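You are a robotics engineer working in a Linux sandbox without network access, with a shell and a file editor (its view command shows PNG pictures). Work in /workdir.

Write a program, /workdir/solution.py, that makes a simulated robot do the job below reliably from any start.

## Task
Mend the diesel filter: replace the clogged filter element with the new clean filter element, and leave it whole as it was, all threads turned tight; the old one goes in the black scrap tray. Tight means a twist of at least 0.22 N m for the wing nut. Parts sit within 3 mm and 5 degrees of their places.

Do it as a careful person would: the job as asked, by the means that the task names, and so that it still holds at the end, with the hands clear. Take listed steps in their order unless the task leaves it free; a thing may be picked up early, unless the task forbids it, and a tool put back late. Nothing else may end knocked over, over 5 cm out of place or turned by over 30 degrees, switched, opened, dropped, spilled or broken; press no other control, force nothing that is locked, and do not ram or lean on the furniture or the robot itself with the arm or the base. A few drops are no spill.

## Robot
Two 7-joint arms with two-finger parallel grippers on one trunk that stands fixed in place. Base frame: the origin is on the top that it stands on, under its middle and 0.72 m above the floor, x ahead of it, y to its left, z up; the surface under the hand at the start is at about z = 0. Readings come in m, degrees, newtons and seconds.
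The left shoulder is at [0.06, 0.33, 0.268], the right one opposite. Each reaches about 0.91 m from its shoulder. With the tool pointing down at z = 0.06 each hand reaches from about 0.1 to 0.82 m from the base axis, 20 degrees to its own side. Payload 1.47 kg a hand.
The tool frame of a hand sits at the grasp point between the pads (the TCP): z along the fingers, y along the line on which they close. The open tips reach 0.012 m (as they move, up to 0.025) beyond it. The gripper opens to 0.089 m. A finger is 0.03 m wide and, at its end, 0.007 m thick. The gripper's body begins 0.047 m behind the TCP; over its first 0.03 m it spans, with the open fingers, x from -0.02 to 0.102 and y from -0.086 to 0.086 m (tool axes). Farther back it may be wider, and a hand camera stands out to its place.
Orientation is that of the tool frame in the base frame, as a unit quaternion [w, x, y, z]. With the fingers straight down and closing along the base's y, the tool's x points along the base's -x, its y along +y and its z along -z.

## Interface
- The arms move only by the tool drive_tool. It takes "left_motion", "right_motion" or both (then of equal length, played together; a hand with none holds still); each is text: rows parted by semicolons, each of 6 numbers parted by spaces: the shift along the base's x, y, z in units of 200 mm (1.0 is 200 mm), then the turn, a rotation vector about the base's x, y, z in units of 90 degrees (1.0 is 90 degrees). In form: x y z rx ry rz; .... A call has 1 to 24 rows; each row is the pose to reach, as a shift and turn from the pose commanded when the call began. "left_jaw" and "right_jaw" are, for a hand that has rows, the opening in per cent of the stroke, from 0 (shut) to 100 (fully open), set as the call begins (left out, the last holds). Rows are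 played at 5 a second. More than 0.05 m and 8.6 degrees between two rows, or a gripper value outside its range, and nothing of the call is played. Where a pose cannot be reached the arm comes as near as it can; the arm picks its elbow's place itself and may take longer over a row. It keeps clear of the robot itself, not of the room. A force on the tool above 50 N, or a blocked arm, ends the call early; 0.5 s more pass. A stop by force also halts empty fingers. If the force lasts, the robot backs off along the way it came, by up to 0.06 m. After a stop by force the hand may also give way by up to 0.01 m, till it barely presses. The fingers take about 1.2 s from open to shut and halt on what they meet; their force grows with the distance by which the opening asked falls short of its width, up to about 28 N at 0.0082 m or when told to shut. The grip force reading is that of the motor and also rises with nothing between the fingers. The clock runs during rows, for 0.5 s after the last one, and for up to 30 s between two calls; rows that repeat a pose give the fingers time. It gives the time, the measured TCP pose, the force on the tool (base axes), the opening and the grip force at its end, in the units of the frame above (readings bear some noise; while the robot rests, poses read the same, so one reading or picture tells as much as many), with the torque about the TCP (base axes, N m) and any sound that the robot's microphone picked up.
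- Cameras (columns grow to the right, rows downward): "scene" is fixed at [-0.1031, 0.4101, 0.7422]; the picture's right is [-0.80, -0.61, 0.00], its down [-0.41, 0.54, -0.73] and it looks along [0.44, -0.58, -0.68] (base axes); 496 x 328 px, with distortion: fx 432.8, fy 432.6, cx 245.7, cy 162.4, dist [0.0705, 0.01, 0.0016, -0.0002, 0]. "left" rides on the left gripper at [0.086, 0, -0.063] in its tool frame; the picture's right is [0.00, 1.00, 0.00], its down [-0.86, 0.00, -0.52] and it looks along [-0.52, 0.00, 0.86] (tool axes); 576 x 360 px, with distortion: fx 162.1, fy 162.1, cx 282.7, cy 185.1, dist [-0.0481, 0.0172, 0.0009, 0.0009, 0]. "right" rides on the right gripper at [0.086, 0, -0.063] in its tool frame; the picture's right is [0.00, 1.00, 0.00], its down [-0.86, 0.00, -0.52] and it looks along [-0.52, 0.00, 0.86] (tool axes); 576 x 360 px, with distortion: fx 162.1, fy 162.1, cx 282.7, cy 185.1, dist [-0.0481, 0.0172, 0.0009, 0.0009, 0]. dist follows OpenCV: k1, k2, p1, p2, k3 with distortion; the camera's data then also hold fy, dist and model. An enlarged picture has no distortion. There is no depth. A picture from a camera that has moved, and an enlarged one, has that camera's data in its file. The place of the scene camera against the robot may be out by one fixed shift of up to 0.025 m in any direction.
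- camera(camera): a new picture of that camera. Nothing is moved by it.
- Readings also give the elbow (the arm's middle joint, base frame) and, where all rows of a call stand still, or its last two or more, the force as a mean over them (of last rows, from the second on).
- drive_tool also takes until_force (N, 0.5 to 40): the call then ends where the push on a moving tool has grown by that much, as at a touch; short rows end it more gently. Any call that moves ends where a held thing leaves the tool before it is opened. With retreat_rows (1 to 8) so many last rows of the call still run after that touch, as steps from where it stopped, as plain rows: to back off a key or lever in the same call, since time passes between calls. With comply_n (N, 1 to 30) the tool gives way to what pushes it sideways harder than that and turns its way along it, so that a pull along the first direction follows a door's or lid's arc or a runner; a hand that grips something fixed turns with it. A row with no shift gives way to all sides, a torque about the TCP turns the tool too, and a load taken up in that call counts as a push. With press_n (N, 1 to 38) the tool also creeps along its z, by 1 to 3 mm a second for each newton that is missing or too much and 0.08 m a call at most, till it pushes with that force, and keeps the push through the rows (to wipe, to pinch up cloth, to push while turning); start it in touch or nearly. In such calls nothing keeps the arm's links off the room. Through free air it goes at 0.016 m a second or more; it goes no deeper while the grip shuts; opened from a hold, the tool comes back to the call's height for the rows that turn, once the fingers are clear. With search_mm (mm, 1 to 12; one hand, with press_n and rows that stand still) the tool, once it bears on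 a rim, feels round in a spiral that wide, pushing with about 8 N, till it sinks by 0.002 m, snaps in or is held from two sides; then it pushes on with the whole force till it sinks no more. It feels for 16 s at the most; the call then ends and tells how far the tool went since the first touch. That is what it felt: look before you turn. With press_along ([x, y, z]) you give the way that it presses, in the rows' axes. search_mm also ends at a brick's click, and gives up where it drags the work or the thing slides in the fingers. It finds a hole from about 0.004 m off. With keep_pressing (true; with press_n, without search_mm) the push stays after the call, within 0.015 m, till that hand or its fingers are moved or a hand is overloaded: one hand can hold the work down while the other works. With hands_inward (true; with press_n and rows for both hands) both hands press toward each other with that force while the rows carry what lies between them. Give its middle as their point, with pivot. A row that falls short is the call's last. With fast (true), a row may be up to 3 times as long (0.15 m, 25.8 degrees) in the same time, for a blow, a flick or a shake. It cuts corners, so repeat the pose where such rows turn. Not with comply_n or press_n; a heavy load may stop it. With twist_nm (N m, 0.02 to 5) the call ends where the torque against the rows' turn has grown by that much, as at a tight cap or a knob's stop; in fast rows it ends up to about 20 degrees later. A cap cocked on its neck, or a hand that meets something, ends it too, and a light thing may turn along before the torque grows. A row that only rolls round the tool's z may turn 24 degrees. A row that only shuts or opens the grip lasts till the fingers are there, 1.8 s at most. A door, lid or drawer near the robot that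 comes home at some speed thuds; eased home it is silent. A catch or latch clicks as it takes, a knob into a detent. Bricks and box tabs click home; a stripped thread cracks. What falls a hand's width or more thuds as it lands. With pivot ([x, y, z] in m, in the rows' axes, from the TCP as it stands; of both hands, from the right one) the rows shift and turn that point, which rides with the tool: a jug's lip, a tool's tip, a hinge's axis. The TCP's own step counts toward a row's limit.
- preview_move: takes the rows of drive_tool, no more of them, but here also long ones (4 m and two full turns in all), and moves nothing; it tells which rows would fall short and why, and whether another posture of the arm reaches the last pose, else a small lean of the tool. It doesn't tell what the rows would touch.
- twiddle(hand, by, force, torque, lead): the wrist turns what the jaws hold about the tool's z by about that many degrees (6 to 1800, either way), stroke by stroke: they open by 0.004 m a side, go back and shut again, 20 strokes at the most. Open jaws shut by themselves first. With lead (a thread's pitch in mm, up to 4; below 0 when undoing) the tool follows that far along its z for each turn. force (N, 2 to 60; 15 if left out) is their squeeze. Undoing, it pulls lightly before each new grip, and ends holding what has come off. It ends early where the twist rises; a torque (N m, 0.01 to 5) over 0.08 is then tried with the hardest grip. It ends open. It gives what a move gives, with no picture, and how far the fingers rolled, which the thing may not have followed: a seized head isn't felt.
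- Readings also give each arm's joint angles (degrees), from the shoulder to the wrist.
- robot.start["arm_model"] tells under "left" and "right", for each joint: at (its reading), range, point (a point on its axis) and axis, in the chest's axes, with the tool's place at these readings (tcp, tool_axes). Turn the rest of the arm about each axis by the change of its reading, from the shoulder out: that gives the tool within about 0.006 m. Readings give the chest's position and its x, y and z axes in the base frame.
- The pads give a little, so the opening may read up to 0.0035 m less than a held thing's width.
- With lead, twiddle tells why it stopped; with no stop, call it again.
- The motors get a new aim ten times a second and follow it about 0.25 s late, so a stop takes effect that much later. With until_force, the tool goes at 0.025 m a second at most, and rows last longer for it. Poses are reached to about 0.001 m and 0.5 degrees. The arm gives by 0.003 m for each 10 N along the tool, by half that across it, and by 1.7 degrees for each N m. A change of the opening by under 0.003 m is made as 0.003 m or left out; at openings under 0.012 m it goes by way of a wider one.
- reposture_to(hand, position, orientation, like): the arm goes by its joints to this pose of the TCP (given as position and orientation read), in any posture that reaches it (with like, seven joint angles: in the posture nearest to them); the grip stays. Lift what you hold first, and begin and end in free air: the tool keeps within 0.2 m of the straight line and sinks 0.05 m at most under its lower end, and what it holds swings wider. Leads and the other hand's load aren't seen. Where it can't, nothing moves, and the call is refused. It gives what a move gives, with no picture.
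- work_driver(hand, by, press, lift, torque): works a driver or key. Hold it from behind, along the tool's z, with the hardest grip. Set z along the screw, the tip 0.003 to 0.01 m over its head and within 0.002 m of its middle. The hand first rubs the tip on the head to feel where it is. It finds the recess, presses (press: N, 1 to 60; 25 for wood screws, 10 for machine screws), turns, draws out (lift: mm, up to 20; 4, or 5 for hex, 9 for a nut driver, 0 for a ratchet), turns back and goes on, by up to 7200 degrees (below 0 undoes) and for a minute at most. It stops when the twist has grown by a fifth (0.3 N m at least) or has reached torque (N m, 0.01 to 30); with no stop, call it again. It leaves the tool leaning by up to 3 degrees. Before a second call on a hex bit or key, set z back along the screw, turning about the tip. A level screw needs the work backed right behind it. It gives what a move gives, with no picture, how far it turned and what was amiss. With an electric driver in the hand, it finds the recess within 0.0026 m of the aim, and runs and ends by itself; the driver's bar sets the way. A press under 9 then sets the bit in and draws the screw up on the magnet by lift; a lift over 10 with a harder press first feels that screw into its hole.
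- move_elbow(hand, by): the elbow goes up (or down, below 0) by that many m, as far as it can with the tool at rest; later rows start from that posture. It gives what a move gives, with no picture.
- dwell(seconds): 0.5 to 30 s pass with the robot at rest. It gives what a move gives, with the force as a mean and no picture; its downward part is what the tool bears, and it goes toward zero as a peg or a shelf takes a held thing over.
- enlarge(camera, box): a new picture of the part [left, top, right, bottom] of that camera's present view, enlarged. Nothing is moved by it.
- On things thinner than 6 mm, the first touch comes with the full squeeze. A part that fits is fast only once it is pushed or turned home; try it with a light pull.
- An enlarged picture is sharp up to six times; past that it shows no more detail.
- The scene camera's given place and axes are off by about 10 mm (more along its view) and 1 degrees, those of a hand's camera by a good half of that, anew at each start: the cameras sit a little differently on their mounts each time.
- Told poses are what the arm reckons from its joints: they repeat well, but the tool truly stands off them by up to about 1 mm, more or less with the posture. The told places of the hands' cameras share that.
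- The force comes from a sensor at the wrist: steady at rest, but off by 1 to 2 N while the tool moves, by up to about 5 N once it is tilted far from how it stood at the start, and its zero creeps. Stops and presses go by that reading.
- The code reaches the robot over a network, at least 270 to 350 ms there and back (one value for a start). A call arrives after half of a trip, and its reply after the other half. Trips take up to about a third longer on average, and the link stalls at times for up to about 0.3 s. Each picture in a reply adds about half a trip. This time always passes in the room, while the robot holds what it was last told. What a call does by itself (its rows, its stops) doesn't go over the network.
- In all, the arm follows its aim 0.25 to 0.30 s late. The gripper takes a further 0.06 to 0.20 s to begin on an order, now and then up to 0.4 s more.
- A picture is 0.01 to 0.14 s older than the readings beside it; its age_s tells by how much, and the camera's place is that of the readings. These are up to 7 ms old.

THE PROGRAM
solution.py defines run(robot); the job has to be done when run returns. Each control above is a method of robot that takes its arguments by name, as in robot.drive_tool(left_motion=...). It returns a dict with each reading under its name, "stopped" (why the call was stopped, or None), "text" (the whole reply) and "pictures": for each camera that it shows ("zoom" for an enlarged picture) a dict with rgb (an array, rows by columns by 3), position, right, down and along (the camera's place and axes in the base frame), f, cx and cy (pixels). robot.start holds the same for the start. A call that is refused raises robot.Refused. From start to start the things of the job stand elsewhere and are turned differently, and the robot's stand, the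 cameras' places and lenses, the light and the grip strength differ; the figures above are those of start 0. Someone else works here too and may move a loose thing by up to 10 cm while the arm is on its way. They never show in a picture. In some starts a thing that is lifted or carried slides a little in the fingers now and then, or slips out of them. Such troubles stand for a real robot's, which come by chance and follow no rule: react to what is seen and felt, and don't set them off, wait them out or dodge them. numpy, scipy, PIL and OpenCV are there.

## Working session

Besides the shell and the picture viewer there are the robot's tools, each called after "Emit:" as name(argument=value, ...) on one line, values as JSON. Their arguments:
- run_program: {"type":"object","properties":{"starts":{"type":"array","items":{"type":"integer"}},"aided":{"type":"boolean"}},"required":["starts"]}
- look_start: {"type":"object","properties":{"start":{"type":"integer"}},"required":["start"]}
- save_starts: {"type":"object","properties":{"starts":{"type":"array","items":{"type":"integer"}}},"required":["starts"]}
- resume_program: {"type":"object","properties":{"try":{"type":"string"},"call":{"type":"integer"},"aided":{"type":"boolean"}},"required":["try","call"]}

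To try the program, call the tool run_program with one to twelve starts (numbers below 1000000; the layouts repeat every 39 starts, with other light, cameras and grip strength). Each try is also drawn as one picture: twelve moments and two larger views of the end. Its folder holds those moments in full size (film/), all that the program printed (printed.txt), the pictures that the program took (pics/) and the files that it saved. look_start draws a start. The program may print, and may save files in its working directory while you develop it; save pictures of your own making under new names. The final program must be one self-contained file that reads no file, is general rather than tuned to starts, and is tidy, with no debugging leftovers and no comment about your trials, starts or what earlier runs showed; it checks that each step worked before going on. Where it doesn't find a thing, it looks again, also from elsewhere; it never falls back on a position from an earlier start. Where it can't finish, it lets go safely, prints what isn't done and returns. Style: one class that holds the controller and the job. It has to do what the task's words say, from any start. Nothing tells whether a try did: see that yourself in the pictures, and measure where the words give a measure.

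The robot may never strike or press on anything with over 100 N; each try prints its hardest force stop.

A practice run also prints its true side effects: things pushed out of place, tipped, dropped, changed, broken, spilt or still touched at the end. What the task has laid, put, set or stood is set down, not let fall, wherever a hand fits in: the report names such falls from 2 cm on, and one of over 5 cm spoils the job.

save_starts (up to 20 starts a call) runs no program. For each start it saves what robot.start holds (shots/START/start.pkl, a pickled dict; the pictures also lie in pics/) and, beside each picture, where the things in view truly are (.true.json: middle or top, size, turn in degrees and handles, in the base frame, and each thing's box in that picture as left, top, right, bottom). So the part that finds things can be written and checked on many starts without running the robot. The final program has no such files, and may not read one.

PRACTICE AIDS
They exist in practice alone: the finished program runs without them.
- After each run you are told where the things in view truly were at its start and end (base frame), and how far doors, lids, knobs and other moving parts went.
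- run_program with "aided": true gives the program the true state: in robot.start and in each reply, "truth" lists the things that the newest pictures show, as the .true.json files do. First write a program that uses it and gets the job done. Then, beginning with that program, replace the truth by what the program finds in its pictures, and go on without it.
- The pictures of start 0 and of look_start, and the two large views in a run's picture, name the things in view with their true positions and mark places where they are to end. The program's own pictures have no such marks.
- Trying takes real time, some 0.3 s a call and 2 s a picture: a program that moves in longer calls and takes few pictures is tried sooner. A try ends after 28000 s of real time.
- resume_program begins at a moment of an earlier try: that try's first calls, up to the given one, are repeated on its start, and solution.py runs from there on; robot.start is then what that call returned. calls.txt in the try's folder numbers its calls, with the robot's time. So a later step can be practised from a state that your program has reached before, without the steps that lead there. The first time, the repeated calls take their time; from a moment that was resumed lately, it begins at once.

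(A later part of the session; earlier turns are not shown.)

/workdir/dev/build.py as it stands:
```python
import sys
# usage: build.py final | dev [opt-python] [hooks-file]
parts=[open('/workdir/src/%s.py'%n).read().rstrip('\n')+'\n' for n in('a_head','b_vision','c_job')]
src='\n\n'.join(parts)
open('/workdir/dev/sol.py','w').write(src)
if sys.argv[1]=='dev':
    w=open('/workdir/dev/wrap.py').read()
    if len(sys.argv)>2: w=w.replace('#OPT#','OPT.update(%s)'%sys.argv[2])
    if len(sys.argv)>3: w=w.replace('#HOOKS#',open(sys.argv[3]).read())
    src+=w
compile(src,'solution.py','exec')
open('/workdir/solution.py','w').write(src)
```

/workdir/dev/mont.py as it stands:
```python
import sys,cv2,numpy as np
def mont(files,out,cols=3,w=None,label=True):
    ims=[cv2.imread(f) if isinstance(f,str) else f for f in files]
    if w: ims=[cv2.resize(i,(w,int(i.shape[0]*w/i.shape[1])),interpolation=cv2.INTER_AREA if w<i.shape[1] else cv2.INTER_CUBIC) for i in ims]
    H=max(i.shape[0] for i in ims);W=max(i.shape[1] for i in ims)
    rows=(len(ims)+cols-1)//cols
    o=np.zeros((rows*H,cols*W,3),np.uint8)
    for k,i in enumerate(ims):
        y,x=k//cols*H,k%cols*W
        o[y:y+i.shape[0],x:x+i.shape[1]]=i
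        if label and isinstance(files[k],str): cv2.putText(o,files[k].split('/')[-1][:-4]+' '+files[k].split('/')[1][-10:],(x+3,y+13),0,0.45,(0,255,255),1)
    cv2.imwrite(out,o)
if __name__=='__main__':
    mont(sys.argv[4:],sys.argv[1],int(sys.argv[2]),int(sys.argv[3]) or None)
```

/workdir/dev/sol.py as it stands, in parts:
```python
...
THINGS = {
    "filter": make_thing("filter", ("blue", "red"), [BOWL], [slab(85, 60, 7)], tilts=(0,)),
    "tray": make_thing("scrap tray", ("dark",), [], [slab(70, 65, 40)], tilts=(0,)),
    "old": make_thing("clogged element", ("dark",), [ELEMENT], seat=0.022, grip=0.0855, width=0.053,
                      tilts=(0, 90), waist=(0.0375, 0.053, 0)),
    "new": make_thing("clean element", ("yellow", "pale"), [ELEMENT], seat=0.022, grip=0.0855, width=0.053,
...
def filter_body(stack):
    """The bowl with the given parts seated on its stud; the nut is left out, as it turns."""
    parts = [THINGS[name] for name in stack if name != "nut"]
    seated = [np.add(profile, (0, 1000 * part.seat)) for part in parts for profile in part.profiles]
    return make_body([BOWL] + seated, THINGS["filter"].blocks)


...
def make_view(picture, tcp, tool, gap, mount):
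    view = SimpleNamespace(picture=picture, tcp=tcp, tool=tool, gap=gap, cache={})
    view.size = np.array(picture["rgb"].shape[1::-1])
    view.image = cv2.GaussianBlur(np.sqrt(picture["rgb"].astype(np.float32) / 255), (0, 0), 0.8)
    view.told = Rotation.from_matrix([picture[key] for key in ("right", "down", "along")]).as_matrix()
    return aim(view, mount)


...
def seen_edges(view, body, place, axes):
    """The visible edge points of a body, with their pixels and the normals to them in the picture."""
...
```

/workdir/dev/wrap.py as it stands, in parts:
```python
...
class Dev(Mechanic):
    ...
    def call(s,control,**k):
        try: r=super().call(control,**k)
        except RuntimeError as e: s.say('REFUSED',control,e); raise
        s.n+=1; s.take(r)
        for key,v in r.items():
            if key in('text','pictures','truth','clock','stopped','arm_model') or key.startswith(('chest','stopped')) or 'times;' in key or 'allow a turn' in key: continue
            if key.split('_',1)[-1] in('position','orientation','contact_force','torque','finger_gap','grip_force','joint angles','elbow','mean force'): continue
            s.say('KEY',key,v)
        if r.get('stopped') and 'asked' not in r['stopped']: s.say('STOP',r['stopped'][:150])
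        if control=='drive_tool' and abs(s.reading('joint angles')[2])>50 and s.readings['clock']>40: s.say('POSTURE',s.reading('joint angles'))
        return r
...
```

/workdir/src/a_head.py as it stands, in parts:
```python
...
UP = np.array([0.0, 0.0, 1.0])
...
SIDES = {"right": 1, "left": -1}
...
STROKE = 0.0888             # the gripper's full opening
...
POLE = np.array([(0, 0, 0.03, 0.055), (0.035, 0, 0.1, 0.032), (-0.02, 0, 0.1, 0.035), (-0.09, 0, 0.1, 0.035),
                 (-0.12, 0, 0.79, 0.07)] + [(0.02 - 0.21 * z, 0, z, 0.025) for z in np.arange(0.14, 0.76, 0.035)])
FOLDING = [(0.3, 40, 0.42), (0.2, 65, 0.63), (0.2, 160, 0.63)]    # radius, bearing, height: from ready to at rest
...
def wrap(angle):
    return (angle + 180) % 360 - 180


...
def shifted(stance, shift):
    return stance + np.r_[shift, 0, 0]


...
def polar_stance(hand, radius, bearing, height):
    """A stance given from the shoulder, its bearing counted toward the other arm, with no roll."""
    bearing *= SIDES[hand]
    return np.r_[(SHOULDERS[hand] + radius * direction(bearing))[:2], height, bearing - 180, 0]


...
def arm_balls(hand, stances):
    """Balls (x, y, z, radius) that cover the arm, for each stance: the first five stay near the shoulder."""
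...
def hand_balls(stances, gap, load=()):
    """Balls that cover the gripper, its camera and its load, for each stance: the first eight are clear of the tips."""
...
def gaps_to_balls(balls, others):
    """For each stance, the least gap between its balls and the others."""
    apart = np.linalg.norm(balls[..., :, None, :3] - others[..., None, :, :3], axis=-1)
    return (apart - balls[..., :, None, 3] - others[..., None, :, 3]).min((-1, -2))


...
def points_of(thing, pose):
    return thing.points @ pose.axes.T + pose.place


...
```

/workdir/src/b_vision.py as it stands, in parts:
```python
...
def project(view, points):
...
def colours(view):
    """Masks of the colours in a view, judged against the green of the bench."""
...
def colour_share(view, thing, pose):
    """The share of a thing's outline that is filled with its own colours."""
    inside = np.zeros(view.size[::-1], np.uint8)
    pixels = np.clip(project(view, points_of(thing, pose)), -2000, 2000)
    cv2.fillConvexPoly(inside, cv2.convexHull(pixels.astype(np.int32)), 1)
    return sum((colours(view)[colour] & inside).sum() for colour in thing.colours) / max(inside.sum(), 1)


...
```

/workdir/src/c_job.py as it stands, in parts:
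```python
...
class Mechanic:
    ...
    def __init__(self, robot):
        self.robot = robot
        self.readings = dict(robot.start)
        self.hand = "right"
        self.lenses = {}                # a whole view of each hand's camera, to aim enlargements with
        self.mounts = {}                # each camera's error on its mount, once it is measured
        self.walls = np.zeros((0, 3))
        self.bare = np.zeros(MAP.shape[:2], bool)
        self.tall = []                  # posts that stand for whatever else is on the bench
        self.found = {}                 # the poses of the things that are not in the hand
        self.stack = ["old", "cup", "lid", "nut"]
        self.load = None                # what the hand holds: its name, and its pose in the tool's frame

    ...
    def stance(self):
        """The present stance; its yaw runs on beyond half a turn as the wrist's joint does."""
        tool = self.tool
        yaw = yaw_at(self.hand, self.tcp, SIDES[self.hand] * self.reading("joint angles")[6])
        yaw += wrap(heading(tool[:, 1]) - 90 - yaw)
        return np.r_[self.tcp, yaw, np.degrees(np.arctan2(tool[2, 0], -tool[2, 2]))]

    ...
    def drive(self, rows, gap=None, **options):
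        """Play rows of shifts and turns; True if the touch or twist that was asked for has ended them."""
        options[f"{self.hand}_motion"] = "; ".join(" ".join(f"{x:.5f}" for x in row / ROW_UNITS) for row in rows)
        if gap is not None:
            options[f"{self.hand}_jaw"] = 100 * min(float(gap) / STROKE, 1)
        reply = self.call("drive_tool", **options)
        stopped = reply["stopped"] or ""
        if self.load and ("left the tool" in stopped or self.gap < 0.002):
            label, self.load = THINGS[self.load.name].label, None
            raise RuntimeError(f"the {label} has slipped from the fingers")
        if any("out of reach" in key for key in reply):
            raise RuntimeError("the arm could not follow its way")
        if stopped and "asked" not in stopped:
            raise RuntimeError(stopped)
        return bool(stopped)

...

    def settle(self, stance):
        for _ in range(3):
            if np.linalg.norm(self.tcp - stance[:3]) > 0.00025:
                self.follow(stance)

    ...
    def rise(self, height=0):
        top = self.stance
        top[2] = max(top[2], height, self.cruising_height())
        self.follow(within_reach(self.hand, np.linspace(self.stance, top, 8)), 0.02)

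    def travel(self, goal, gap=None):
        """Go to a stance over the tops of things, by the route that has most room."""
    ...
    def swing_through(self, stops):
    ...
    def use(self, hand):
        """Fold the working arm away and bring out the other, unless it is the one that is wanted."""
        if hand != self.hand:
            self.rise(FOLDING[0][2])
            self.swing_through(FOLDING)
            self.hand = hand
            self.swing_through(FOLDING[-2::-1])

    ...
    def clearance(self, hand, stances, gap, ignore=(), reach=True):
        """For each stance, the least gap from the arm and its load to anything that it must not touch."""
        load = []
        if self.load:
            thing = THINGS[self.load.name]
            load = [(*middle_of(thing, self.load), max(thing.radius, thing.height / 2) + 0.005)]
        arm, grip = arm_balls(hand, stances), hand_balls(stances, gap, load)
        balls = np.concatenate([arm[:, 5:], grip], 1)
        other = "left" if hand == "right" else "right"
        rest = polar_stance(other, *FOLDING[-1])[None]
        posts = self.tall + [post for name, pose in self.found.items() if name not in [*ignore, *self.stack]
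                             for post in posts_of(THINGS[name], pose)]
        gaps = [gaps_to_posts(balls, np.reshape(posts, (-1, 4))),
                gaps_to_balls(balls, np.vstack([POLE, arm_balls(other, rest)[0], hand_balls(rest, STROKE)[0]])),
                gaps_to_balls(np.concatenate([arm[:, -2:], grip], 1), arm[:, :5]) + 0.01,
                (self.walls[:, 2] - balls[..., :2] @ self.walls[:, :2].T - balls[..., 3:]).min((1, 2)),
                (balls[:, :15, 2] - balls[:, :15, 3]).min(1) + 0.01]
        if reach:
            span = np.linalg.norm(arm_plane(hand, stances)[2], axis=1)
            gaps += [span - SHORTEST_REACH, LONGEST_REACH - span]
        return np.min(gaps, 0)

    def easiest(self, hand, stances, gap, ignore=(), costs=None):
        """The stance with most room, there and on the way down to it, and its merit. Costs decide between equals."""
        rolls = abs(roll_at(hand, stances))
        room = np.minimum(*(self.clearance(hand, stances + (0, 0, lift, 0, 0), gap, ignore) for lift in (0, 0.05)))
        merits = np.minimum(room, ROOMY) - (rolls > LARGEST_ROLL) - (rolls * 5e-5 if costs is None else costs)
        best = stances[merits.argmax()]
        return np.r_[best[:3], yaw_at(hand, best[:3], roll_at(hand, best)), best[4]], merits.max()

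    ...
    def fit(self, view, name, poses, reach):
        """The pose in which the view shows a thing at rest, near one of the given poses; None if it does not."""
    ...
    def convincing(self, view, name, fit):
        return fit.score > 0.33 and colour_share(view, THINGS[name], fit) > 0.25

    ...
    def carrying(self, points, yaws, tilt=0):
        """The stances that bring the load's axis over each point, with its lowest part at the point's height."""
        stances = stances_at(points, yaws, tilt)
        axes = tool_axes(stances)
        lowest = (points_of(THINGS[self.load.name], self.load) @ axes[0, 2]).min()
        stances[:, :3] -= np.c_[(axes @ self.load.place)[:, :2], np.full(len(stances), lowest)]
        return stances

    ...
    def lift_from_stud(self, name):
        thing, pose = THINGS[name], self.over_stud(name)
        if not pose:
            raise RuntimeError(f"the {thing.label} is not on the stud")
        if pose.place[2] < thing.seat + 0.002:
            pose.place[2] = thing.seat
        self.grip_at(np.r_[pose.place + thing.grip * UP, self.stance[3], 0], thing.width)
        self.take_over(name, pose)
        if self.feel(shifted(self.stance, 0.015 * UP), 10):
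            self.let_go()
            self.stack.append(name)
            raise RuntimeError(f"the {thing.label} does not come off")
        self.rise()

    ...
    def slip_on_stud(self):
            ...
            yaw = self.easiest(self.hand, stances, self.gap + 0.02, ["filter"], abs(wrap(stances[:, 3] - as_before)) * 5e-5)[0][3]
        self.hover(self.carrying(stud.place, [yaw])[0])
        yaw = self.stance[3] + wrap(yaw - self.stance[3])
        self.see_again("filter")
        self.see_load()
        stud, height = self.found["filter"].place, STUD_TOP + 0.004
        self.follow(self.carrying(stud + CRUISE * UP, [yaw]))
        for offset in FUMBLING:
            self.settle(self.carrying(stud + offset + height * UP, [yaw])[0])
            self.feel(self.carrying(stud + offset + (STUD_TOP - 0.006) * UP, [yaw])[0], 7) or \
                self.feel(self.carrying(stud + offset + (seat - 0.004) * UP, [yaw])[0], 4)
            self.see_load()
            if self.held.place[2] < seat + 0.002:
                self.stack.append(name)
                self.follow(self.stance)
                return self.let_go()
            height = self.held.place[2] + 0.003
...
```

```bash
cd /workdir && cat > dev/ov.py <<'EOF'
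import sys,pickle,cv2,numpy as np
sys.path.insert(0,'/workdir/dev')
from sol import *
from mont import mont
def load(d):
    db=pickle.load(open(d+'/db.pkl','rb'))
    for e in db: e['rgb']=cv2.imdecode(e['img'],1)
    return db
def view_of(e): return make_view(e,e['pose'][0],e['pose'][1],e['gap'],e['mount'])
def overlay(e,k=2,label=''):
    v=view_of(e); im=cv2.resize(e['rgb'][...,::-1],None,fx=k,fy=k,interpolation=cv2.INTER_CUBIC)
    for i,(name,place,axes,score,ok) in enumerate(e['fits']):
        body=filter_body(e['stack']) if name=='filter' else THINGS[name].body
        _,px,_=seen_edges(v,body,place,axes)
        for p in px: cv2.circle(im,tuple(np.rint((p+0.5)*k-0.5).astype(int).tolist()),1,[(0,255,255),(255,255,0),(255,0,255)][i%3] if ok else (0,0,255),-1)
    cv2.putText(im,label+' '+e['tag']+' t=%.0f '%e['t']+' '.join('%s %.2f'%(f[0],f[3]) for f in e['fits']),(5,20),0,0.7,(255,255,255),2)
    return im
if __name__=='__main__':
    ims=[]
    for a in sys.argv[1:]:
        d,idx=a.split(':'); db=load('/workdir/runs/'+d)
        ims+=[overlay(db[int(i)],label=i) for i in idx.split(',')]
    mont(ims,'/workdir/dev/m.png',2 if len(ims)<=4 else 3,900 if len(ims)<=4 else 640)
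EOF
python3 dev/ov.py 015_start0:2 015_start9:26,29,32
```

```text
(no output)
```

View /workdir/dev/m.png

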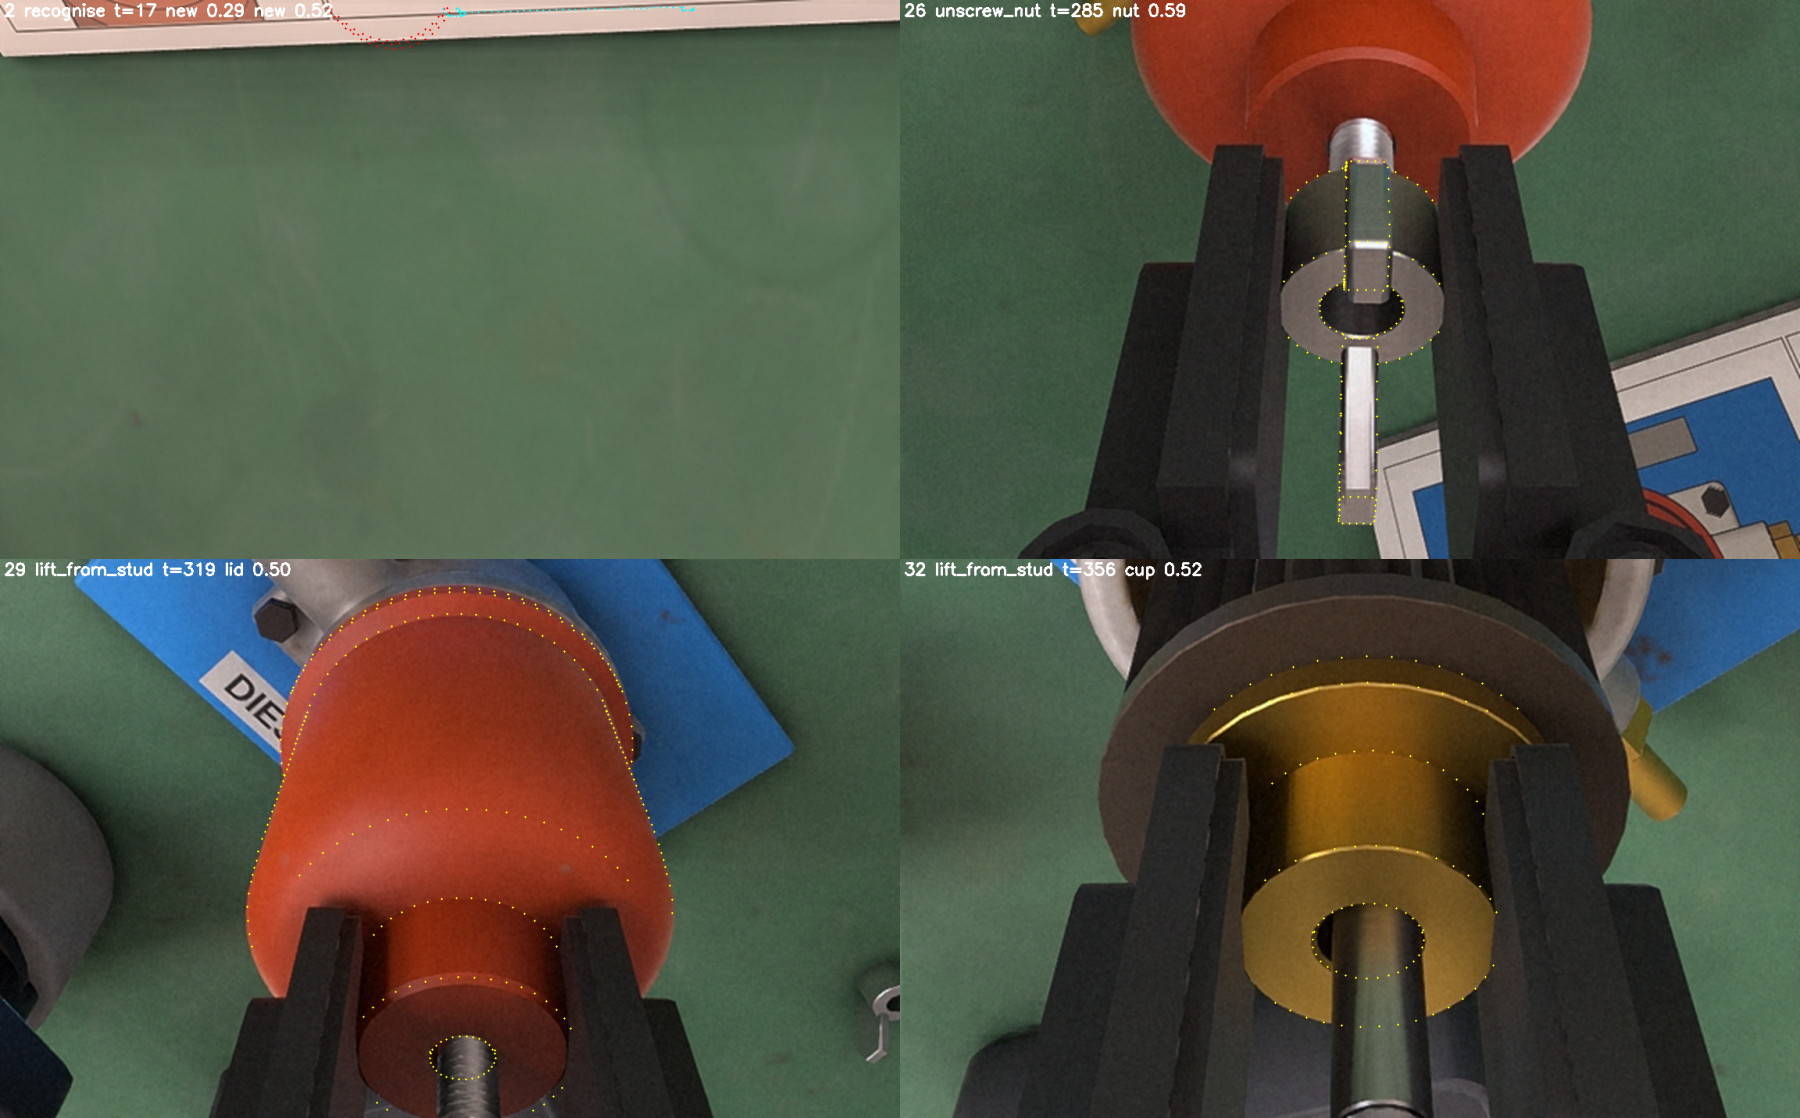

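```bash
cd /workdir && cat > dev/ed.py <<'EOF'
def edit(path,*pairs):
    s=open(path).read()
    for a,b in pairs:
        assert s.count(a)==1,(s.count(a),a)
        s=s.replace(a,b)
    open(path,'w').write(s)
EOF
python3 - <<'EOF'
import sys; sys.path.insert(0,'dev')
from ed import edit
edit('src/b_vision.py',('''    pixels = np.clip(project(view, points_of(thing, pose)), -2000, 2000)
    cv2.fillConvexPoly(inside, cv2.convexHull(pixels.astype(np.int32)), 1)
    return sum((colours(view)[colour] & inside).sum() for colour in thing.colours) / max(inside.sum(), 1)
''','''    hull = cv2.convexHull(np.clip(project(view, points_of(thing, pose)), -2000, 2000).astype(np.int32))
    cv2.fillConvexPoly(inside, hull, 1)
    return sum((colours(view)[colour] & inside).sum() for colour in thing.colours) / max(cv2.contourArea(hull), 1)
'''))
edit('src/c_job.py',
('''        self.found = {}   ''','''        self.snags = {hand: [] for hand in SIDES}       # stances beyond which an arm has not got
        self.found = {}   '''),
('''        if any("out of reach" in key for key in reply):
            raise RuntimeError("the arm could not follow its way")
        if stopped and "asked" not in stopped:
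            raise RuntimeError(stopped)
''','''        if any("out of reach" in key for key in reply) or (stopped and "asked" not in stopped):
            self.snags[self.hand].append(self.stance)
            raise RuntimeError(stopped or "the arm could not follow its way")
'''),
('''    def settle(self, stance):
        for _ in range(3):
            if np.linalg.norm(self.tcp - stance[:3]) > 0.00025:''','''    def settle(self, stance, tolerance=0.0005):
        for _ in range(4):
            if np.linalg.norm(self.tcp - stance[:3]) > tolerance:'''),
('''self.settle(self.carrying(stud + offset + height * UP, [yaw])[0])''','''self.settle(self.carrying(stud + offset + height * UP, [yaw])[0], 0.0003)'''),
('''            self.rise(FOLDING[0][2])
            self.swing_through(FOLDING)
            self.hand = hand''','''            self.travel(polar_stance(self.hand, *FOLDING[0]))
            self.swing_through(FOLDING[1:])
            self.hand = hand'''),
('''                gaps_to_balls(balls, np.vstack([POLE, arm_balls(other, rest)[0], hand_balls(rest, STROKE)[0]])),
''','''                gaps_to_balls(balls, POLE) - 0.01,
                gaps_to_balls(balls, np.vstack([arm_balls(other, rest)[0], hand_balls(rest, STROKE)[0]])) - 0.04,
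'''),
('''        if reach:
            span''','''        for snag in self.snags[hand]:
            gaps.append(np.linalg.norm(np.c_[stances[:, :2] - snag[:2], 0.001 * wrap(stances[:, 3] - snag[3])], axis=1) - 0.03)
        if reach:
            span'''),
('''        room = np.minimum(*(self.clearance(hand, stances + (0, 0, lift, 0, 0), gap, ignore) for lift in (0, 0.05)))
''','''        room = np.min([self.clearance(hand, shifted(stances, lift * UP), gap, ignore, lift < 0.1) for lift in (0, 0.04, 0.15)], 0)
'''),
('''        return fit.score > 0.33 and colour_share(view, THINGS[name], fit) > 0.25''','''        return fit.score > 0.35 and (name == "filter" or colour_share(view, THINGS[name], fit) > 0.3)'''),
('''0.015 * UP), 10)''','''0.015 * UP), 15)'''),
)
edit('dev/wrap.py',("'clock','stopped','arm_model')","'clock','stopped','arm_model','taken')"))
EOF
python3 dev/build.py dev
cat > dev/sum.sh <<'EOF'
# summary of a batch: sum.sh 016
for d in /workdir/runs/$1_*; do echo "== $(basename $d)"; grep -E "FAIL|STOP|KEY|REFUSED|POSTURE| NO |Giving|Trying|Traceback|Error|END|The filter|could not|twist" $d/log.txt | grep -vE "recognise|${2:-zzzz}" | cut -c1-${3:-200}; done
EOF
chmod +x dev/sum.sh
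```

```text
(no output)
```

Emit:
run_program(starts=[0,9,2,14,30,23], aided=true)

```text
start 0: the program ran to its end; ended at 3051 s after 1987 calls; force stops 0; side effects: none; picture: runs/016_start0/film.png
truly, at the start (base frame, m): filter bowl middle [0.197, 0.002, 0.076], turned -107.0 degrees; clean filter element middle [0.344, 0.205, 0.038], turned 158.0 degrees; filter lid middle [0.197, 0.002, 0.091], turned -107.0 degrees; wing nut middle [0.197, 0.002, 0.147], turned -107.0 degrees; scrap top [0.273, -0.27, 0.004], turned -109.0 degrees; leaflet middle [0.632, -0.092, 0.133], turned -88.0 degrees; black scrap tray middle [0.273, -0.27, 0.02], turned -109.0 degrees
truly, at the end (base frame, m): filter bowl middle [0.159, 0.038, 0.076], turned 115.0 degrees; clean filter element middle [0.16, 0.038, 0.06], turned 93.0 degrees; filter lid middle [0.16, 0.038, 0.091], turned 112.0 degrees; wing nut middle [0.159, 0.038, 0.147], turned 165.0 degrees; clogged filter element middle [0.286, -0.275, 0.042], turned -161.0 degrees; scrap top [0.273, -0.27, 0.004], turned -109.0 degrees

start 9: the program ran to its end; ended at 510 s after 281 calls; force stops 0; side effects: none; picture: runs/016_start9/film.png
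truly, at the start (base frame, m): filter bowl middle [0.177, 0.005, 0.076], turned -70.0 degrees; clean filter element middle [0.095, 0.185, 0.038], turned -51.0 degrees; filter lid middle [0.177, 0.005, 0.091], turned -70.0 degrees; wing nut middle [0.177, 0.005, 0.147], turned -70.0 degrees; scrap top [0.091, -0.192, 0.004], turned -90.0 degrees; leaflet middle [0.486, 0.144, 0.133], turned -80.0 degrees
truly, at the end (base frame, m): filter bowl middle [0.176, 0.005, 0.076], turned 82.0 degrees; clean filter element middle [0.095, 0.185, 0.038], turned -51.0 degrees; brass clamp cup middle [0.422, -0.191, 0.008], turned 20.0 degrees; filter lid middle [0.282, -0.17, 0.045], turned 39.0 degrees; wing nut middle [0.241, 0.2, 0.012], turned 57.0 degrees; clogged filter element middle [0.073, -0.175, 0.042], turned 106.0 degrees; scrap top [0.091, -0.192, 0.004], turned -90.0 degrees; black scrap tray middle [0.091, -0.192, 0.02], turned -90.0 degrees

start 2: the program ran to its end; ended at 614 s after 351 calls; force stops 0; side effects: none; picture: runs/016_start2/film.png
truly, at the start (base frame, m): filter bowl middle [0.135, -0.161, 0.076], turned -150.0 degrees; clean filter element middle [0.088, 0.077, 0.038], turned -137.0 degrees; filter lid middle [0.135, -0.161, 0.091], turned -150.0 degrees; wing nut middle [0.135, -0.161, 0.147], turned -150.0 degrees; scrap top [0.258, -0.456, 0.004], turned -94.0 degrees; black scrap tray middle [0.258, -0.456, 0.02], turned -94.0 degrees; leaflet middle [0.512, -0.275, 0.133], turned -104.0 degrees
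truly, at the end (base frame, m): filter bowl middle [0.135, -0.16, 0.076], turned -150.0 degrees; clean filter element middle [0.135, -0.16, 0.06], turned -105.0 degrees; brass clamp cup middle [0.136, -0.16, 0.105], turned -147.0 degrees; filter lid middle [0.367, -0.066, 0.036], turned 148.0 degrees; wing nut middle [0.251, 0.009, 0.012], turned -124.0 degrees; clogged filter element middle [0.259, -0.455, 0.042], turned 109.0 degrees; scrap top [0.258, -0.456, 0.004], turned -94.0 degrees; leaflet middle [0.514, -0.276, 0.133], turned -105.0 degrees

start 14: the program ran to its end; ended at 513 s after 282 calls; force stops 0; side effects: none; picture: runs/016_start14/film.png
truly, at the start (base frame, m): filter bowl middle [0.277, 0.112, 0.076], turned -146.0 degrees; clean filter element middle [0.187, 0.334, 0.038], turned -49.0 degrees; filter lid middle [0.277, 0.112, 0.091], turned -146.0 degrees; wing nut middle [0.277, 0.112, 0.147], turned -146.0 degrees; scrap top [0.124, -0.154, 0.004], turned -71.0 degrees; leaflet middle [0.551, -0.018, 0.133], turned -77.0 degrees
truly, at the end (base frame, m): filter bowl middle [0.276, 0.112, 0.076], turned 25.0 degrees; clean filter element middle [0.187, 0.334, 0.038], turned -49.0 degrees; brass clamp cup middle [0.45, -0.3, 0.008], turned -36.0 degrees; filter lid middle [0.34, -0.21, 0.045], turned -24.0 degrees; wing nut middle [0.311, -0.091, 0.012], turned 18.0 degrees; clogged filter element middle [0.142, -0.124, 0.042], turned -1.0 degrees; scrap top [0.124, -0.154, 0.004], turned -71.0 degrees; leaflet middle [0.551, -0.018, 0.133], turned -77.0 degrees; black scrap tray middle [0.124, -0.154, 0.02], turned -71.0 degrees

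start 30: the program ran to its end; ended at 3481 s after 2232 calls; force stops 0; side effects: none; picture: runs/016_start30/film.png
truly, at the start (base frame, m): filter bowl middle [0.206, 0.011, 0.076], turned -63.0 degrees; clean filter element middle [0.045, 0.125, 0.038], turned -1.0 degrees; filter lid middle [0.206, 0.011, 0.091], turned -63.0 degrees; wing nut middle [0.206, 0.011, 0.147], turned -63.0 degrees; scrap top [0.254, -0.271, 0.004], turned -99.0 degrees; leaflet middle [0.513, -0.068, 0.133], turned -75.0 degrees; black scrap tray middle [0.254, -0.271, 0.02], turned -99.0 degrees
truly, at the end (base frame, m): filter bowl middle [0.158, -0.011, 0.076], turned 6.0 degrees; filter lid middle [0.158, -0.011, 0.091], turned 6.0 degrees; wing nut middle [0.158, -0.011, 0.147], turned -18.0 degrees; clogged filter element middle [0.276, -0.257, 0.042], turned -120.0 degrees; scrap top [0.254, -0.271, 0.004], turned -99.0 degrees; black scrap tray middle [0.254, -0.271, 0.02], turned -99.0 degrees; leaflet middle [0.513, -0.068, 0.133], turned -75.0 degrees

start 23: the program ran to its end; ended at 3736 s after 2274 calls; force stops 0; side effects: none; picture: runs/016_start23/film.png
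truly, at the start (base frame, m): filter bowl middle [0.327, -0.162, 0.076], turned -43.0 degrees; clean filter element middle [0.209, -0.241, 0.038], turned 20.0 degrees; filter lid middle [0.327, -0.162, 0.091], turned -43.0 degrees; wing nut middle [0.327, -0.162, 0.147], turned -43.0 degrees; scrap top [0.377, -0.48, 0.004], turned -17.0 degrees; leaflet middle [0.514, 0.013, 0.133], turned -34.0 degrees; black scrap tray middle [0.377, -0.48, 0.02], turned -17.0 degrees
truly, at the end (base frame, m): filter bowl middle [0.32, -0.172, 0.076], turned -177.0 degrees; clean filter element middle [0.321, -0.172, 0.06], turned 21.0 degrees; filter lid middle [0.321, -0.172, 0.091], turned 178.0 degrees; wing nut middle [0.32, -0.172, 0.147], turned -48.0 degrees; clogged filter element middle [0.377, -0.478, 0.042], turned -105.0 degrees; scrap top [0.377, -0.48, 0.004], turned -17.0 degrees; leaflet middle [0.514, 0.013, 0.133], turned -34.0 degrees; black scrap tray middle [0.377, -0.48, 0.02], turned -17.0 degrees
```

```bash
cd /workdir && for s in 0 23; do echo == $s; grep -n "tighten_nut" runs/016_start$s/log.txt | head -1; awk '/put_on nut/{f=1} f' runs/016_start$s/log.txt | grep -vE "fit.*filter" | head -75 | cut -c1-170; done
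```

```text
== 0
267: 625 #370 tighten_nut
 563 #327 put_on nut
 563 #327    easiest right [196.2 3.8 161.5] roll -2 merit 35
 563 #327    easiest right [399.2 -9.0 26.5] roll 3 merit 35
 563 #327    easiest left [196.2 3.8 161.5] roll 3 merit 35
 563 #327    easiest left [399.2 -9.0 26.5] roll -85 merit 31
 563 #327  use right
 563 #327  pick_up nut
 563 #327     easiest right [399.2 -9.0 26.5] roll 3 merit 35
 570 #331     fit[60] nut ok s=0.60 c=0.53 [399.0 -9.0 0.0] y-140 t0 err=[0.0 1.0 -0.5] tilt=0
 570 #331     easiest right [399.0 -9.0 26.5] roll 3 merit 35
 575 #333     feel 3 to z 26.5 free p=[399.3 -8.4 26.7] yaw=-140 roll=3 tilt=-0 F=[ 0.5 -0.4  0.2] Tz=0.01 gap=42.1 j3=32
 582 #338     shut p=[399.0 -9.3 26.8] yaw=-140 roll=3 tilt=-0 F=[ 0.4 -0.4 -0.1] Tz=0.00 gap=17.9 j3=32
 582 #339     fit[61] nut ok s=0.58 c=0.54 [398.5 -9.0 -0.0] y-139 t0 err=[-0.5 -0.0 -0.5] tilt=0
 582 #339     load [-0.2 -0.7 26.8]
 584 #340  slip_on_stud
 592 #345     fit[63] nut ok s=0.44 c=0.70 [236.4 -11.1 183.1] y-22 t0 err=[-0.6 0.9 1.6] tilt=0
 592 #345     load [1.4 0.6 25.4]
 601 #351     feel 7 to z 171.4 TOUCH p=[197.1 2.7 177.0] yaw=-22 roll=-90 tilt=-0 F=[ 0.4 -0.7 -0.1] Tz=0.00 gap=17.9 j3=35
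 601 #352     fit[64] nut ok s=0.46 c=0.78 [195.9 3.9 151.6] y-22 t0 err=[-1.2 0.9 1.1] tilt=0
 601 #352     load [1.7 0.5 25.4]
 605 #355     feel 7 to z 171.4 TOUCH p=[199.3 2.7 178.8] yaw=-22 roll=-90 tilt=0 F=[ 0.4 -0.3  0.2] Tz=0.00 gap=17.9 j3=35
 605 #356     fit[65] nut ok s=0.46 c=0.77 [198.0 3.8 153.4] y-22 t1 err=[-0.9 0.9 1.9] tilt=1
 605 #356     load [1.5 0.5 25.4]
 614 #362     feel 7 to z 171.4 free p=[197.1 2.8 171.1] yaw=-22 roll=-90 tilt=-1 F=[-0.2 -0.6 -0.1] Tz=0.02 gap=17.9 j3=36
 615 #363     feel 4 to z 163.9 TOUCH p=[196.9 2.7 169.4] yaw=-22 roll=-90 tilt=-0 F=[ 0.3 -0.8 -0.1] Tz=0.01 gap=17.9 j3=36
 615 #364     fit[66] nut ok s=0.44 c=0.78 [195.5 3.7 144.0] y-22 t1 err=[-1.5 0.8 1.5] tilt=0
 615 #364     load [1.8 0.4 25.4]
 618 #366    easiest right [196.6 3.7 161.5] roll -2 merit 35
 625 #370    fit[67] nut ok s=0.47 c=0.67 [196.1 3.9 143.2] y159 t0 err=[-0.9 0.9 0.7] tilt=0
 625 #370 tighten_nut
 625 #370    easiest right [196.1 3.9 161.5] roll -2 merit 35
 628 #373    fit[68] nut ok s=0.47 c=0.68 [196.2 3.7 143.0] y160 t0 err=[-0.8 0.7 0.5] tilt=0
 636 #375    feel 3 to z 169.5 free p=[196.0 3.6 169.7] yaw=-21 roll=-92 tilt=-0 F=[ 0.5 -0.6 -0.1] Tz=-0.01 gap=58.0 j3=36
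 638 #376    shut p=[195.7 3.0 169.5] yaw=-21 roll=-92 tilt=-0 F=[-0.3 -3.   0.3] Tz=-0.01 gap=17.9 j3=36
 644 #377  POSTURE [ -3.1 -42.   64.3 141.9  41.   65.7  55.4]
 644 #377    wind -180 False p=[197.3 2.2 168.8] yaw=-201 roll=89 tilt=0 F=[ 3.3 -4.3  1.7] Tz=0.03 gap=17.9 j3=64
 646 #378  POSTURE [ -3.  -42.1  64.2 142.   41.2  65.6  55.5]
 649 #380    fit[69] nut ok s=0.42 c=0.75 [195.9 3.5 142.5] y160 t0 err=[-1.1 0.5 1.0] tilt=0
 653 #382    shut p=[195.2 3.2 168.9] yaw=-20 roll=-92 tilt=-0 F=[-0.5 -2.7 -0.3] Tz=0.00 gap=17.9 j3=35
 659 #383  POSTURE [ -2.9 -41.2  64.2 141.9  40.4  65.2  55. ]
 659 #383    wind -180 False p=[197.8 1.9 168.2] yaw=-200 roll=88 tilt=0 F=[ 6.6 -4.7  0.7] Tz=0.03 gap=17.9 j3=64
 661 #384  POSTURE [ -2.8 -41.2  64.2 142.   40.5  65.2  55. ]
 664 #386    fit[70] nut ok s=0.43 c=0.75 [196.1 3.7 142.1] y160 t0 err=[-0.9 0.7 0.6] tilt=0
 668 #388    shut p=[196.1 2.7 168.4] yaw=-20 roll=-92 tilt=-0 F=[ 0.4 -3.   0.4] Tz=0.00 gap=17.9 j3=36
 673 #389  POSTURE [ -2.1 -40.   63.8 142.   39.5  64.6  56. ]
 673 #389    wind -180 False p=[197.4 2.3 167.8] yaw=-200 roll=88 tilt=0 F=[ 2.9 -5.3  1.8] Tz=0.04 gap=17.9 j3=64
 676 #390  POSTURE [ -2.1 -40.1  63.8 142.   39.5  64.6  56.2]
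 678 #392    fit[71] nut ok s=0.43 c=0.76 [195.9 3.6 141.3] y160 t0 err=[-1.1 0.6 0.8] tilt=0
 684 #395    shut p=[195.8 3.1 167.5] yaw=-20 roll=-92 tilt=-0 F=[-0.4 -3.2 -0.1] Tz=0.00 gap=17.9 j3=35
 689 #396  POSTURE [ -1.4 -39.2  63.4 142.3  38.9  63.8  56.2]
 689 #396    wind -180 False p=[197.3 2.2 167.0] yaw=-200 roll=88 tilt=0 F=[ 3.8 -5.6  0.8] Tz=0.04 gap=17.9 j3=63
 692 #397  POSTURE [ -1.4 -39.3  63.4 142.3  39.   63.8  56.4]
 694 #399    fit[72] nut ok s=0.37 c=0.75 [195.8 3.6 140.6] y160 t0 err=[-1.2 0.6 0.1] tilt=0
 698 #401    shut p=[195.4 3.2 167.0] yaw=-20 roll=-92 tilt=-0 F=[ 0.3 -2.1  0. ] Tz=0.01 gap=17.9 j3=35
 704 #402  POSTURE [ -1.  -38.9  63.1 142.5  38.7  63.3  56.7]
 704 #402    wind -180 False p=[197.7 2.3 166.5] yaw=-200 roll=88 tilt=0 F=[ 5.4 -2.3  0. ] Tz=0.04 gap=17.9 j3=63
 706 #403  POSTURE [ -1.  -38.9  63.2 142.5  38.7  63.3  56.9]
 709 #405    fit[73] nut ok s=0.41 c=0.76 [196.0 4.0 139.9] y160 t0 err=[-0.0 1.0 0.4] tilt=0
 713 #407    shut p=[196.1 3.2 166.1] yaw=-20 roll=-92 tilt=0 F=[-0.1 -3.7  0.3] Tz=0.01 gap=17.9 j3=34
 719 #408  POSTURE [ -0.6 -37.8  63.1 142.4  37.8  62.8  57.4]
 719 #408    wind -180 False p=[197.3 2.3 165.1] yaw=-200 roll=88 tilt=0 F=[ 2.6 -5.5  1.2] Tz=0.05 gap=17.9 j3=63
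 721 #409  POSTURE [ -0.6 -37.9  63.1 142.4  37.8  62.8  57.4]
 724 #411    fit[74] nut ok s=0.43 c=0.76 [196.0 3.5 139.7] y160 t0 err=[0.0 0.5 1.2] tilt=0
 733 #417    shut p=[195.9 2.8 165.8] yaw=-20 roll=-93 tilt=0 F=[-0.3 -2.1 -0.1] Tz=0.02 gap=17.9 j3=33
 738 #418  POSTURE [ -0.8 -38.1  63.5 142.3  37.6  62.9  57.5]
 738 #418    wind -180 False p=[197.3 2.6 165.0] yaw=-200 roll=88 tilt=1 F=[ 4.9 -2.2  0. ] Tz=0.05 gap=17.9 j3=64
 741 #419  POSTURE [ -0.9 -38.1  63.5 142.3  37.6  62.9  57.7]
 743 #421    fit[75] nut ok s=0.41 c=0.75 [195.9 3.8 138.9] y160 t0 err=[-0.1 0.8 0.4] tilt=0
 752 #427    shut p=[195.0 3.2 164.8] yaw=-20 roll=-92 tilt=-0 F=[-0.6 -2.7  0.1] Tz=0.00 gap=17.9 j3=34
 759 #428  POSTURE [ -0.2 -36.8  62.7 142.6  37.2  62.3  57.5]
 759 #428    wind -180 False p=[197.8 2.1 163.9] yaw=-200 roll=88 tilt=-0 F=[ 5.7 -2.6 -0.1] Tz=0.04 gap=17.9 j3=63
 761 #429  POSTURE [ -0.3 -36.8  62.8 142.5  37.2  62.3  57.7]
 764 #431    fit[76] nut ok s=0.39 c=0.75 [195.9 3.8 138.3] y160 t0 err=[-0.1 0.8 0.8] tilt=0
 773 #437    shut p=[195.8 3.2 164.4] yaw=-19 roll=-93 tilt=-0 F=[-0.2 -3.   0.2] Tz=0.00 gap=17.9 j3=32
 778 #438  POSTURE [  0.3 -36.1  62.5 142.5  36.3  61.9  58.1]
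== 23
547: 892 #522 tighten_nut
 817 #474 put_on nut
 817 #474    easiest right [330.0 -161.9 161.5] roll 2 merit 35
 817 #474    easiest right [482.1 -301.0 26.5] roll 3 merit 35
 817 #474    easiest left [330.0 -161.9 161.5] roll -1 merit 35
 817 #474    easiest left [482.1 -301.0 26.5] roll -57 merit -55
 817 #474  use right
 817 #474  pick_up nut
 817 #474     easiest right [482.1 -301.0 26.5] roll 3 merit 35
 822 #476   POSTURE [ 95.4 -49.3 -67.7 117.9 -44.4  87.1  39.9]
 824 #477   POSTURE [102.8 -53.9 -93.8 132.7 -63.7  64.   47.4]
 824 #478     fit[80] nut ok s=0.60 c=0.54 [482.2 -300.9 0.0] y1 t0 err=[0.2 -0.9 -0.5] tilt=0
 824 #478     easiest right [482.2 -300.9 26.5] roll 3 merit 35
 826 #479   POSTURE [103.7 -53.9 -95.5 133.  -65.2  62.7  48.2]
 830 #480   POSTURE [ 107.2  -55.6 -102.   132.8  -69.6   59.3   49.8]
 830 #480     feel 3 to z 26.5 free p=[482.2 -300.6 26.1] yaw=-179 roll=3 tilt=-0 F=[-0.5  0.4  0.4] Tz=-0.02 gap=43.1 j3=-102
 831 #481   POSTURE [ 107.2  -55.5 -102.   132.7  -69.6   59.3   49.8]
 833 #482   POSTURE [ 107.2  -55.6 -102.   132.7  -69.6   59.3   49.8]
 833 #482     shut p=[482.3 -300.8 26.1] yaw=-179 roll=3 tilt=-0 F=[-0.6  0.5  0.4] Tz=-0.02 gap=18.1 j3=-102
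 833 #483     fit[81] nut ok s=0.57 c=0.49 [481.3 -301.4 -0.0] y1 t0 err=[-0.7 -0.4 -0.5] tilt=0
 833 #483     load [-1.0 0.6 26.1]
 835 #484   POSTURE [105.2 -54.3 -98.5 132.8 -66.6  61.   48.5]
 835 #484  slip_on_stud
 838 #485   POSTURE [ 95.  -48.6 -67.3 117.8 -43.8  87.1  39.4]
 843 #486   POSTURE [110.7 -73.2 -50.9 133.6 -50.  103.6 -46.7]
 844 #487   POSTURE [108.7 -76.9 -58.  141.  -56.7  98.6 -45.9]
 844 #489     fit[83] nut ok s=0.55 c=0.75 [354.3 -200.9 181.5] y122 t0 err=[1.3 -1.0 0.0] tilt=0
 844 #489     load [-1.6 0.4 26.1]
 847 #490   POSTURE [114.3 -73.9 -58.1 141.7 -54.7  95.5 -39.4]
 849 #491   POSTURE [113.2 -74.1 -61.3 144.6 -57.7  92.8 -39.2]
 850 #492   POSTURE [113.3 -74.3 -61.5 144.4 -57.6  92.6 -39.4]
 851 #493   POSTURE [113.2 -74.1 -61.3 144.7 -57.7  92.7 -39.2]
 853 #494   POSTURE [113.2 -74.1 -61.3 144.7 -57.7  92.7 -39.2]
 855 #495   POSTURE [113.3 -74.9 -62.3 144.9 -58.6  92.5 -39.2]
 855 #495     feel 7 to z 172.1 TOUCH p=[329.6 -160.5 176.2] yaw=-58 roll=-90 tilt=0 F=[-0.4 -0.1 -0.2] Tz=-0.02 gap=18.1 j3=-62
 855 #496     fit[84] nut ok s=0.56 c=0.79 [330.4 -162.3 150.1] y122 t0 err=[0.4 -1.4 -0.4] tilt=0
 855 #496     load [-2.0 -0.2 26.1]
 857 #497   POSTURE [113.3 -74.8 -61.8 144.6 -58.1  92.7 -39.2]
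 858 #498   POSTURE [113.2 -74.6 -61.6 145.  -58.6  92.4 -39. ]
 859 #499   POSTURE [113.6 -74.5 -62.1 144.4 -58.1  92.6 -39.3]
 861 #500   POSTURE [113.1 -74.3 -62.1 145.2 -58.6  92.  -39.1]
 861 #500     feel 7 to z 172.1 TOUCH p=[330.0 -160.0 177.0] yaw=-58 roll=-90 tilt=-0 F=[-1.2  0.2  1. ] Tz=-0.02 gap=18.1 j3=-62
 861 #501     fit[85] nut ok s=0.57 c=0.79 [330.7 -161.1 150.9] y121 t0 err=[0.7 -1.2 0.4] tilt=1
 861 #501     load [-1.3 -0.1 26.1]
 863 #502   POSTURE [113.1 -74.2 -61.6 144.9 -58.2  92.3 -39.2]
 864 #503   POSTURE [113.4 -74.1 -61.9 144.4 -57.7  92.3 -39.4]
 866 #504   POSTURE [113.4 -73.8 -61.6 144.7 -57.8  92.4 -39. ]
 867 #505   POSTURE [112.8 -74.4 -61.6 145.  -58.   92.  -39.4]
 868 #506   POSTURE [113.5 -73.6 -61.7 144.4 -57.7  92.4 -39.2]
 870 #507   POSTURE [112.6 -73.9 -62.  145.5 -58.5  91.4 -39.2]
 870 #507     feel 7 to z 172.1 TOUCH p=[329.4 -160.5 176.4] yaw=-58 roll=-90 tilt=-0 F=[-0.7  0.6  0.7] Tz=-0.02 gap=18.1 j3=-62
 870 #508     fit[86] nut ok s=0.54 c=0.79 [330.4 -161.7 150.3] y121 t0 err=[1.3 -1.7 -0.2] tilt=2
 870 #508     load [-1.4 0.0 26.1]
 872 #509   POSTURE [113.  -73.4 -61.7 144.8 -57.7  92.  -39.3]
 873 #510   POSTURE [112.4 -74.1 -61.7 145.1 -57.9  91.6 -39.7]
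 874 #511   POSTURE [112.7 -73.4 -61.7 144.9 -57.7  91.9 -39.5]
 876 #512   POSTURE [112.5 -73.7 -61.9 144.8 -57.6  91.8 -39.8]
 877 #513   POSTURE [112.6 -73.7 -61.9 144.8 -57.6  91.8 -39.8]
 879 #514   POSTURE [112.2 -73.7 -62.7 146.  -59.   90.7 -39.5]
 879 #514     feel 7 to z 172.1 free p=[330.0 -161.2 171.8] yaw=-58 roll=-90 tilt=-0 F=[-1.2  0.5  0.1] Tz=-0.01 gap=18.1 j3=-63
 880 #515   POSTURE [112.4 -73.4 -63.4 145.8 -59.   90.6 -40. ]
 880 #515     feel 4 to z 164.6 TOUCH p=[330.0 -160.9 168.8] yaw=-58 roll=-90 tilt=-0 F=[-1.2  0.6  0.6] Tz=-0.01 gap=18.1 j3=-63
 880 #516     fit[87] nut ok s=0.59 c=0.74 [330.5 -162.0 142.7] y122 t0 err=[0.4 -0.9 0.2] tilt=0
 880 #516     load [-1.0 -0.1 26.1]
 883 #517   POSTURE [112.5 -73.4 -63.4 145.8 -59.   90.6 -40. ]
 884 #518   POSTURE [112.5 -73.4 -63.4 145.8 -59.   90.6 -40. ]
 884 #518    easiest right [330.5 -161.5 161.5] roll 2 merit 35
 886 #519  POSTURE [114.8 -69.2 -51.  134.7 -47.7  99.7 -41.6]
 892 #521  POSTURE [ 95.5 -51.  -52.7 144.8 -39.6  75.9  37.3]
 892 #522    fit[88] nut ok s=0.54 c=0.77 [329.8 -161.7 142.7] y-58 t0 err=[-0.2 -0.7 0.2] tilt=0
 892 #522 tighten_nut
 892 #522    easiest right [329.8 -161.7 161.5] roll 2 merit 35
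 896 #524  POSTURE [ 95.5 -51.  -52.6 144.9 -39.5  75.8  37.3]
 896 #525    fit[89] nut ok s=0.53 c=0.77 [329.8 -161.8 142.6] y-58 t0 err=[-0.2 -0.8 0.1] tilt=0
 900 #526  POSTURE [110.3 -69.1 -57.9 142.7 -52.2  90.8 -42.2]
 904 #527  POSTURE [110.  -69.6 -63.  146.5 -57.1  87.  -41.6]
```

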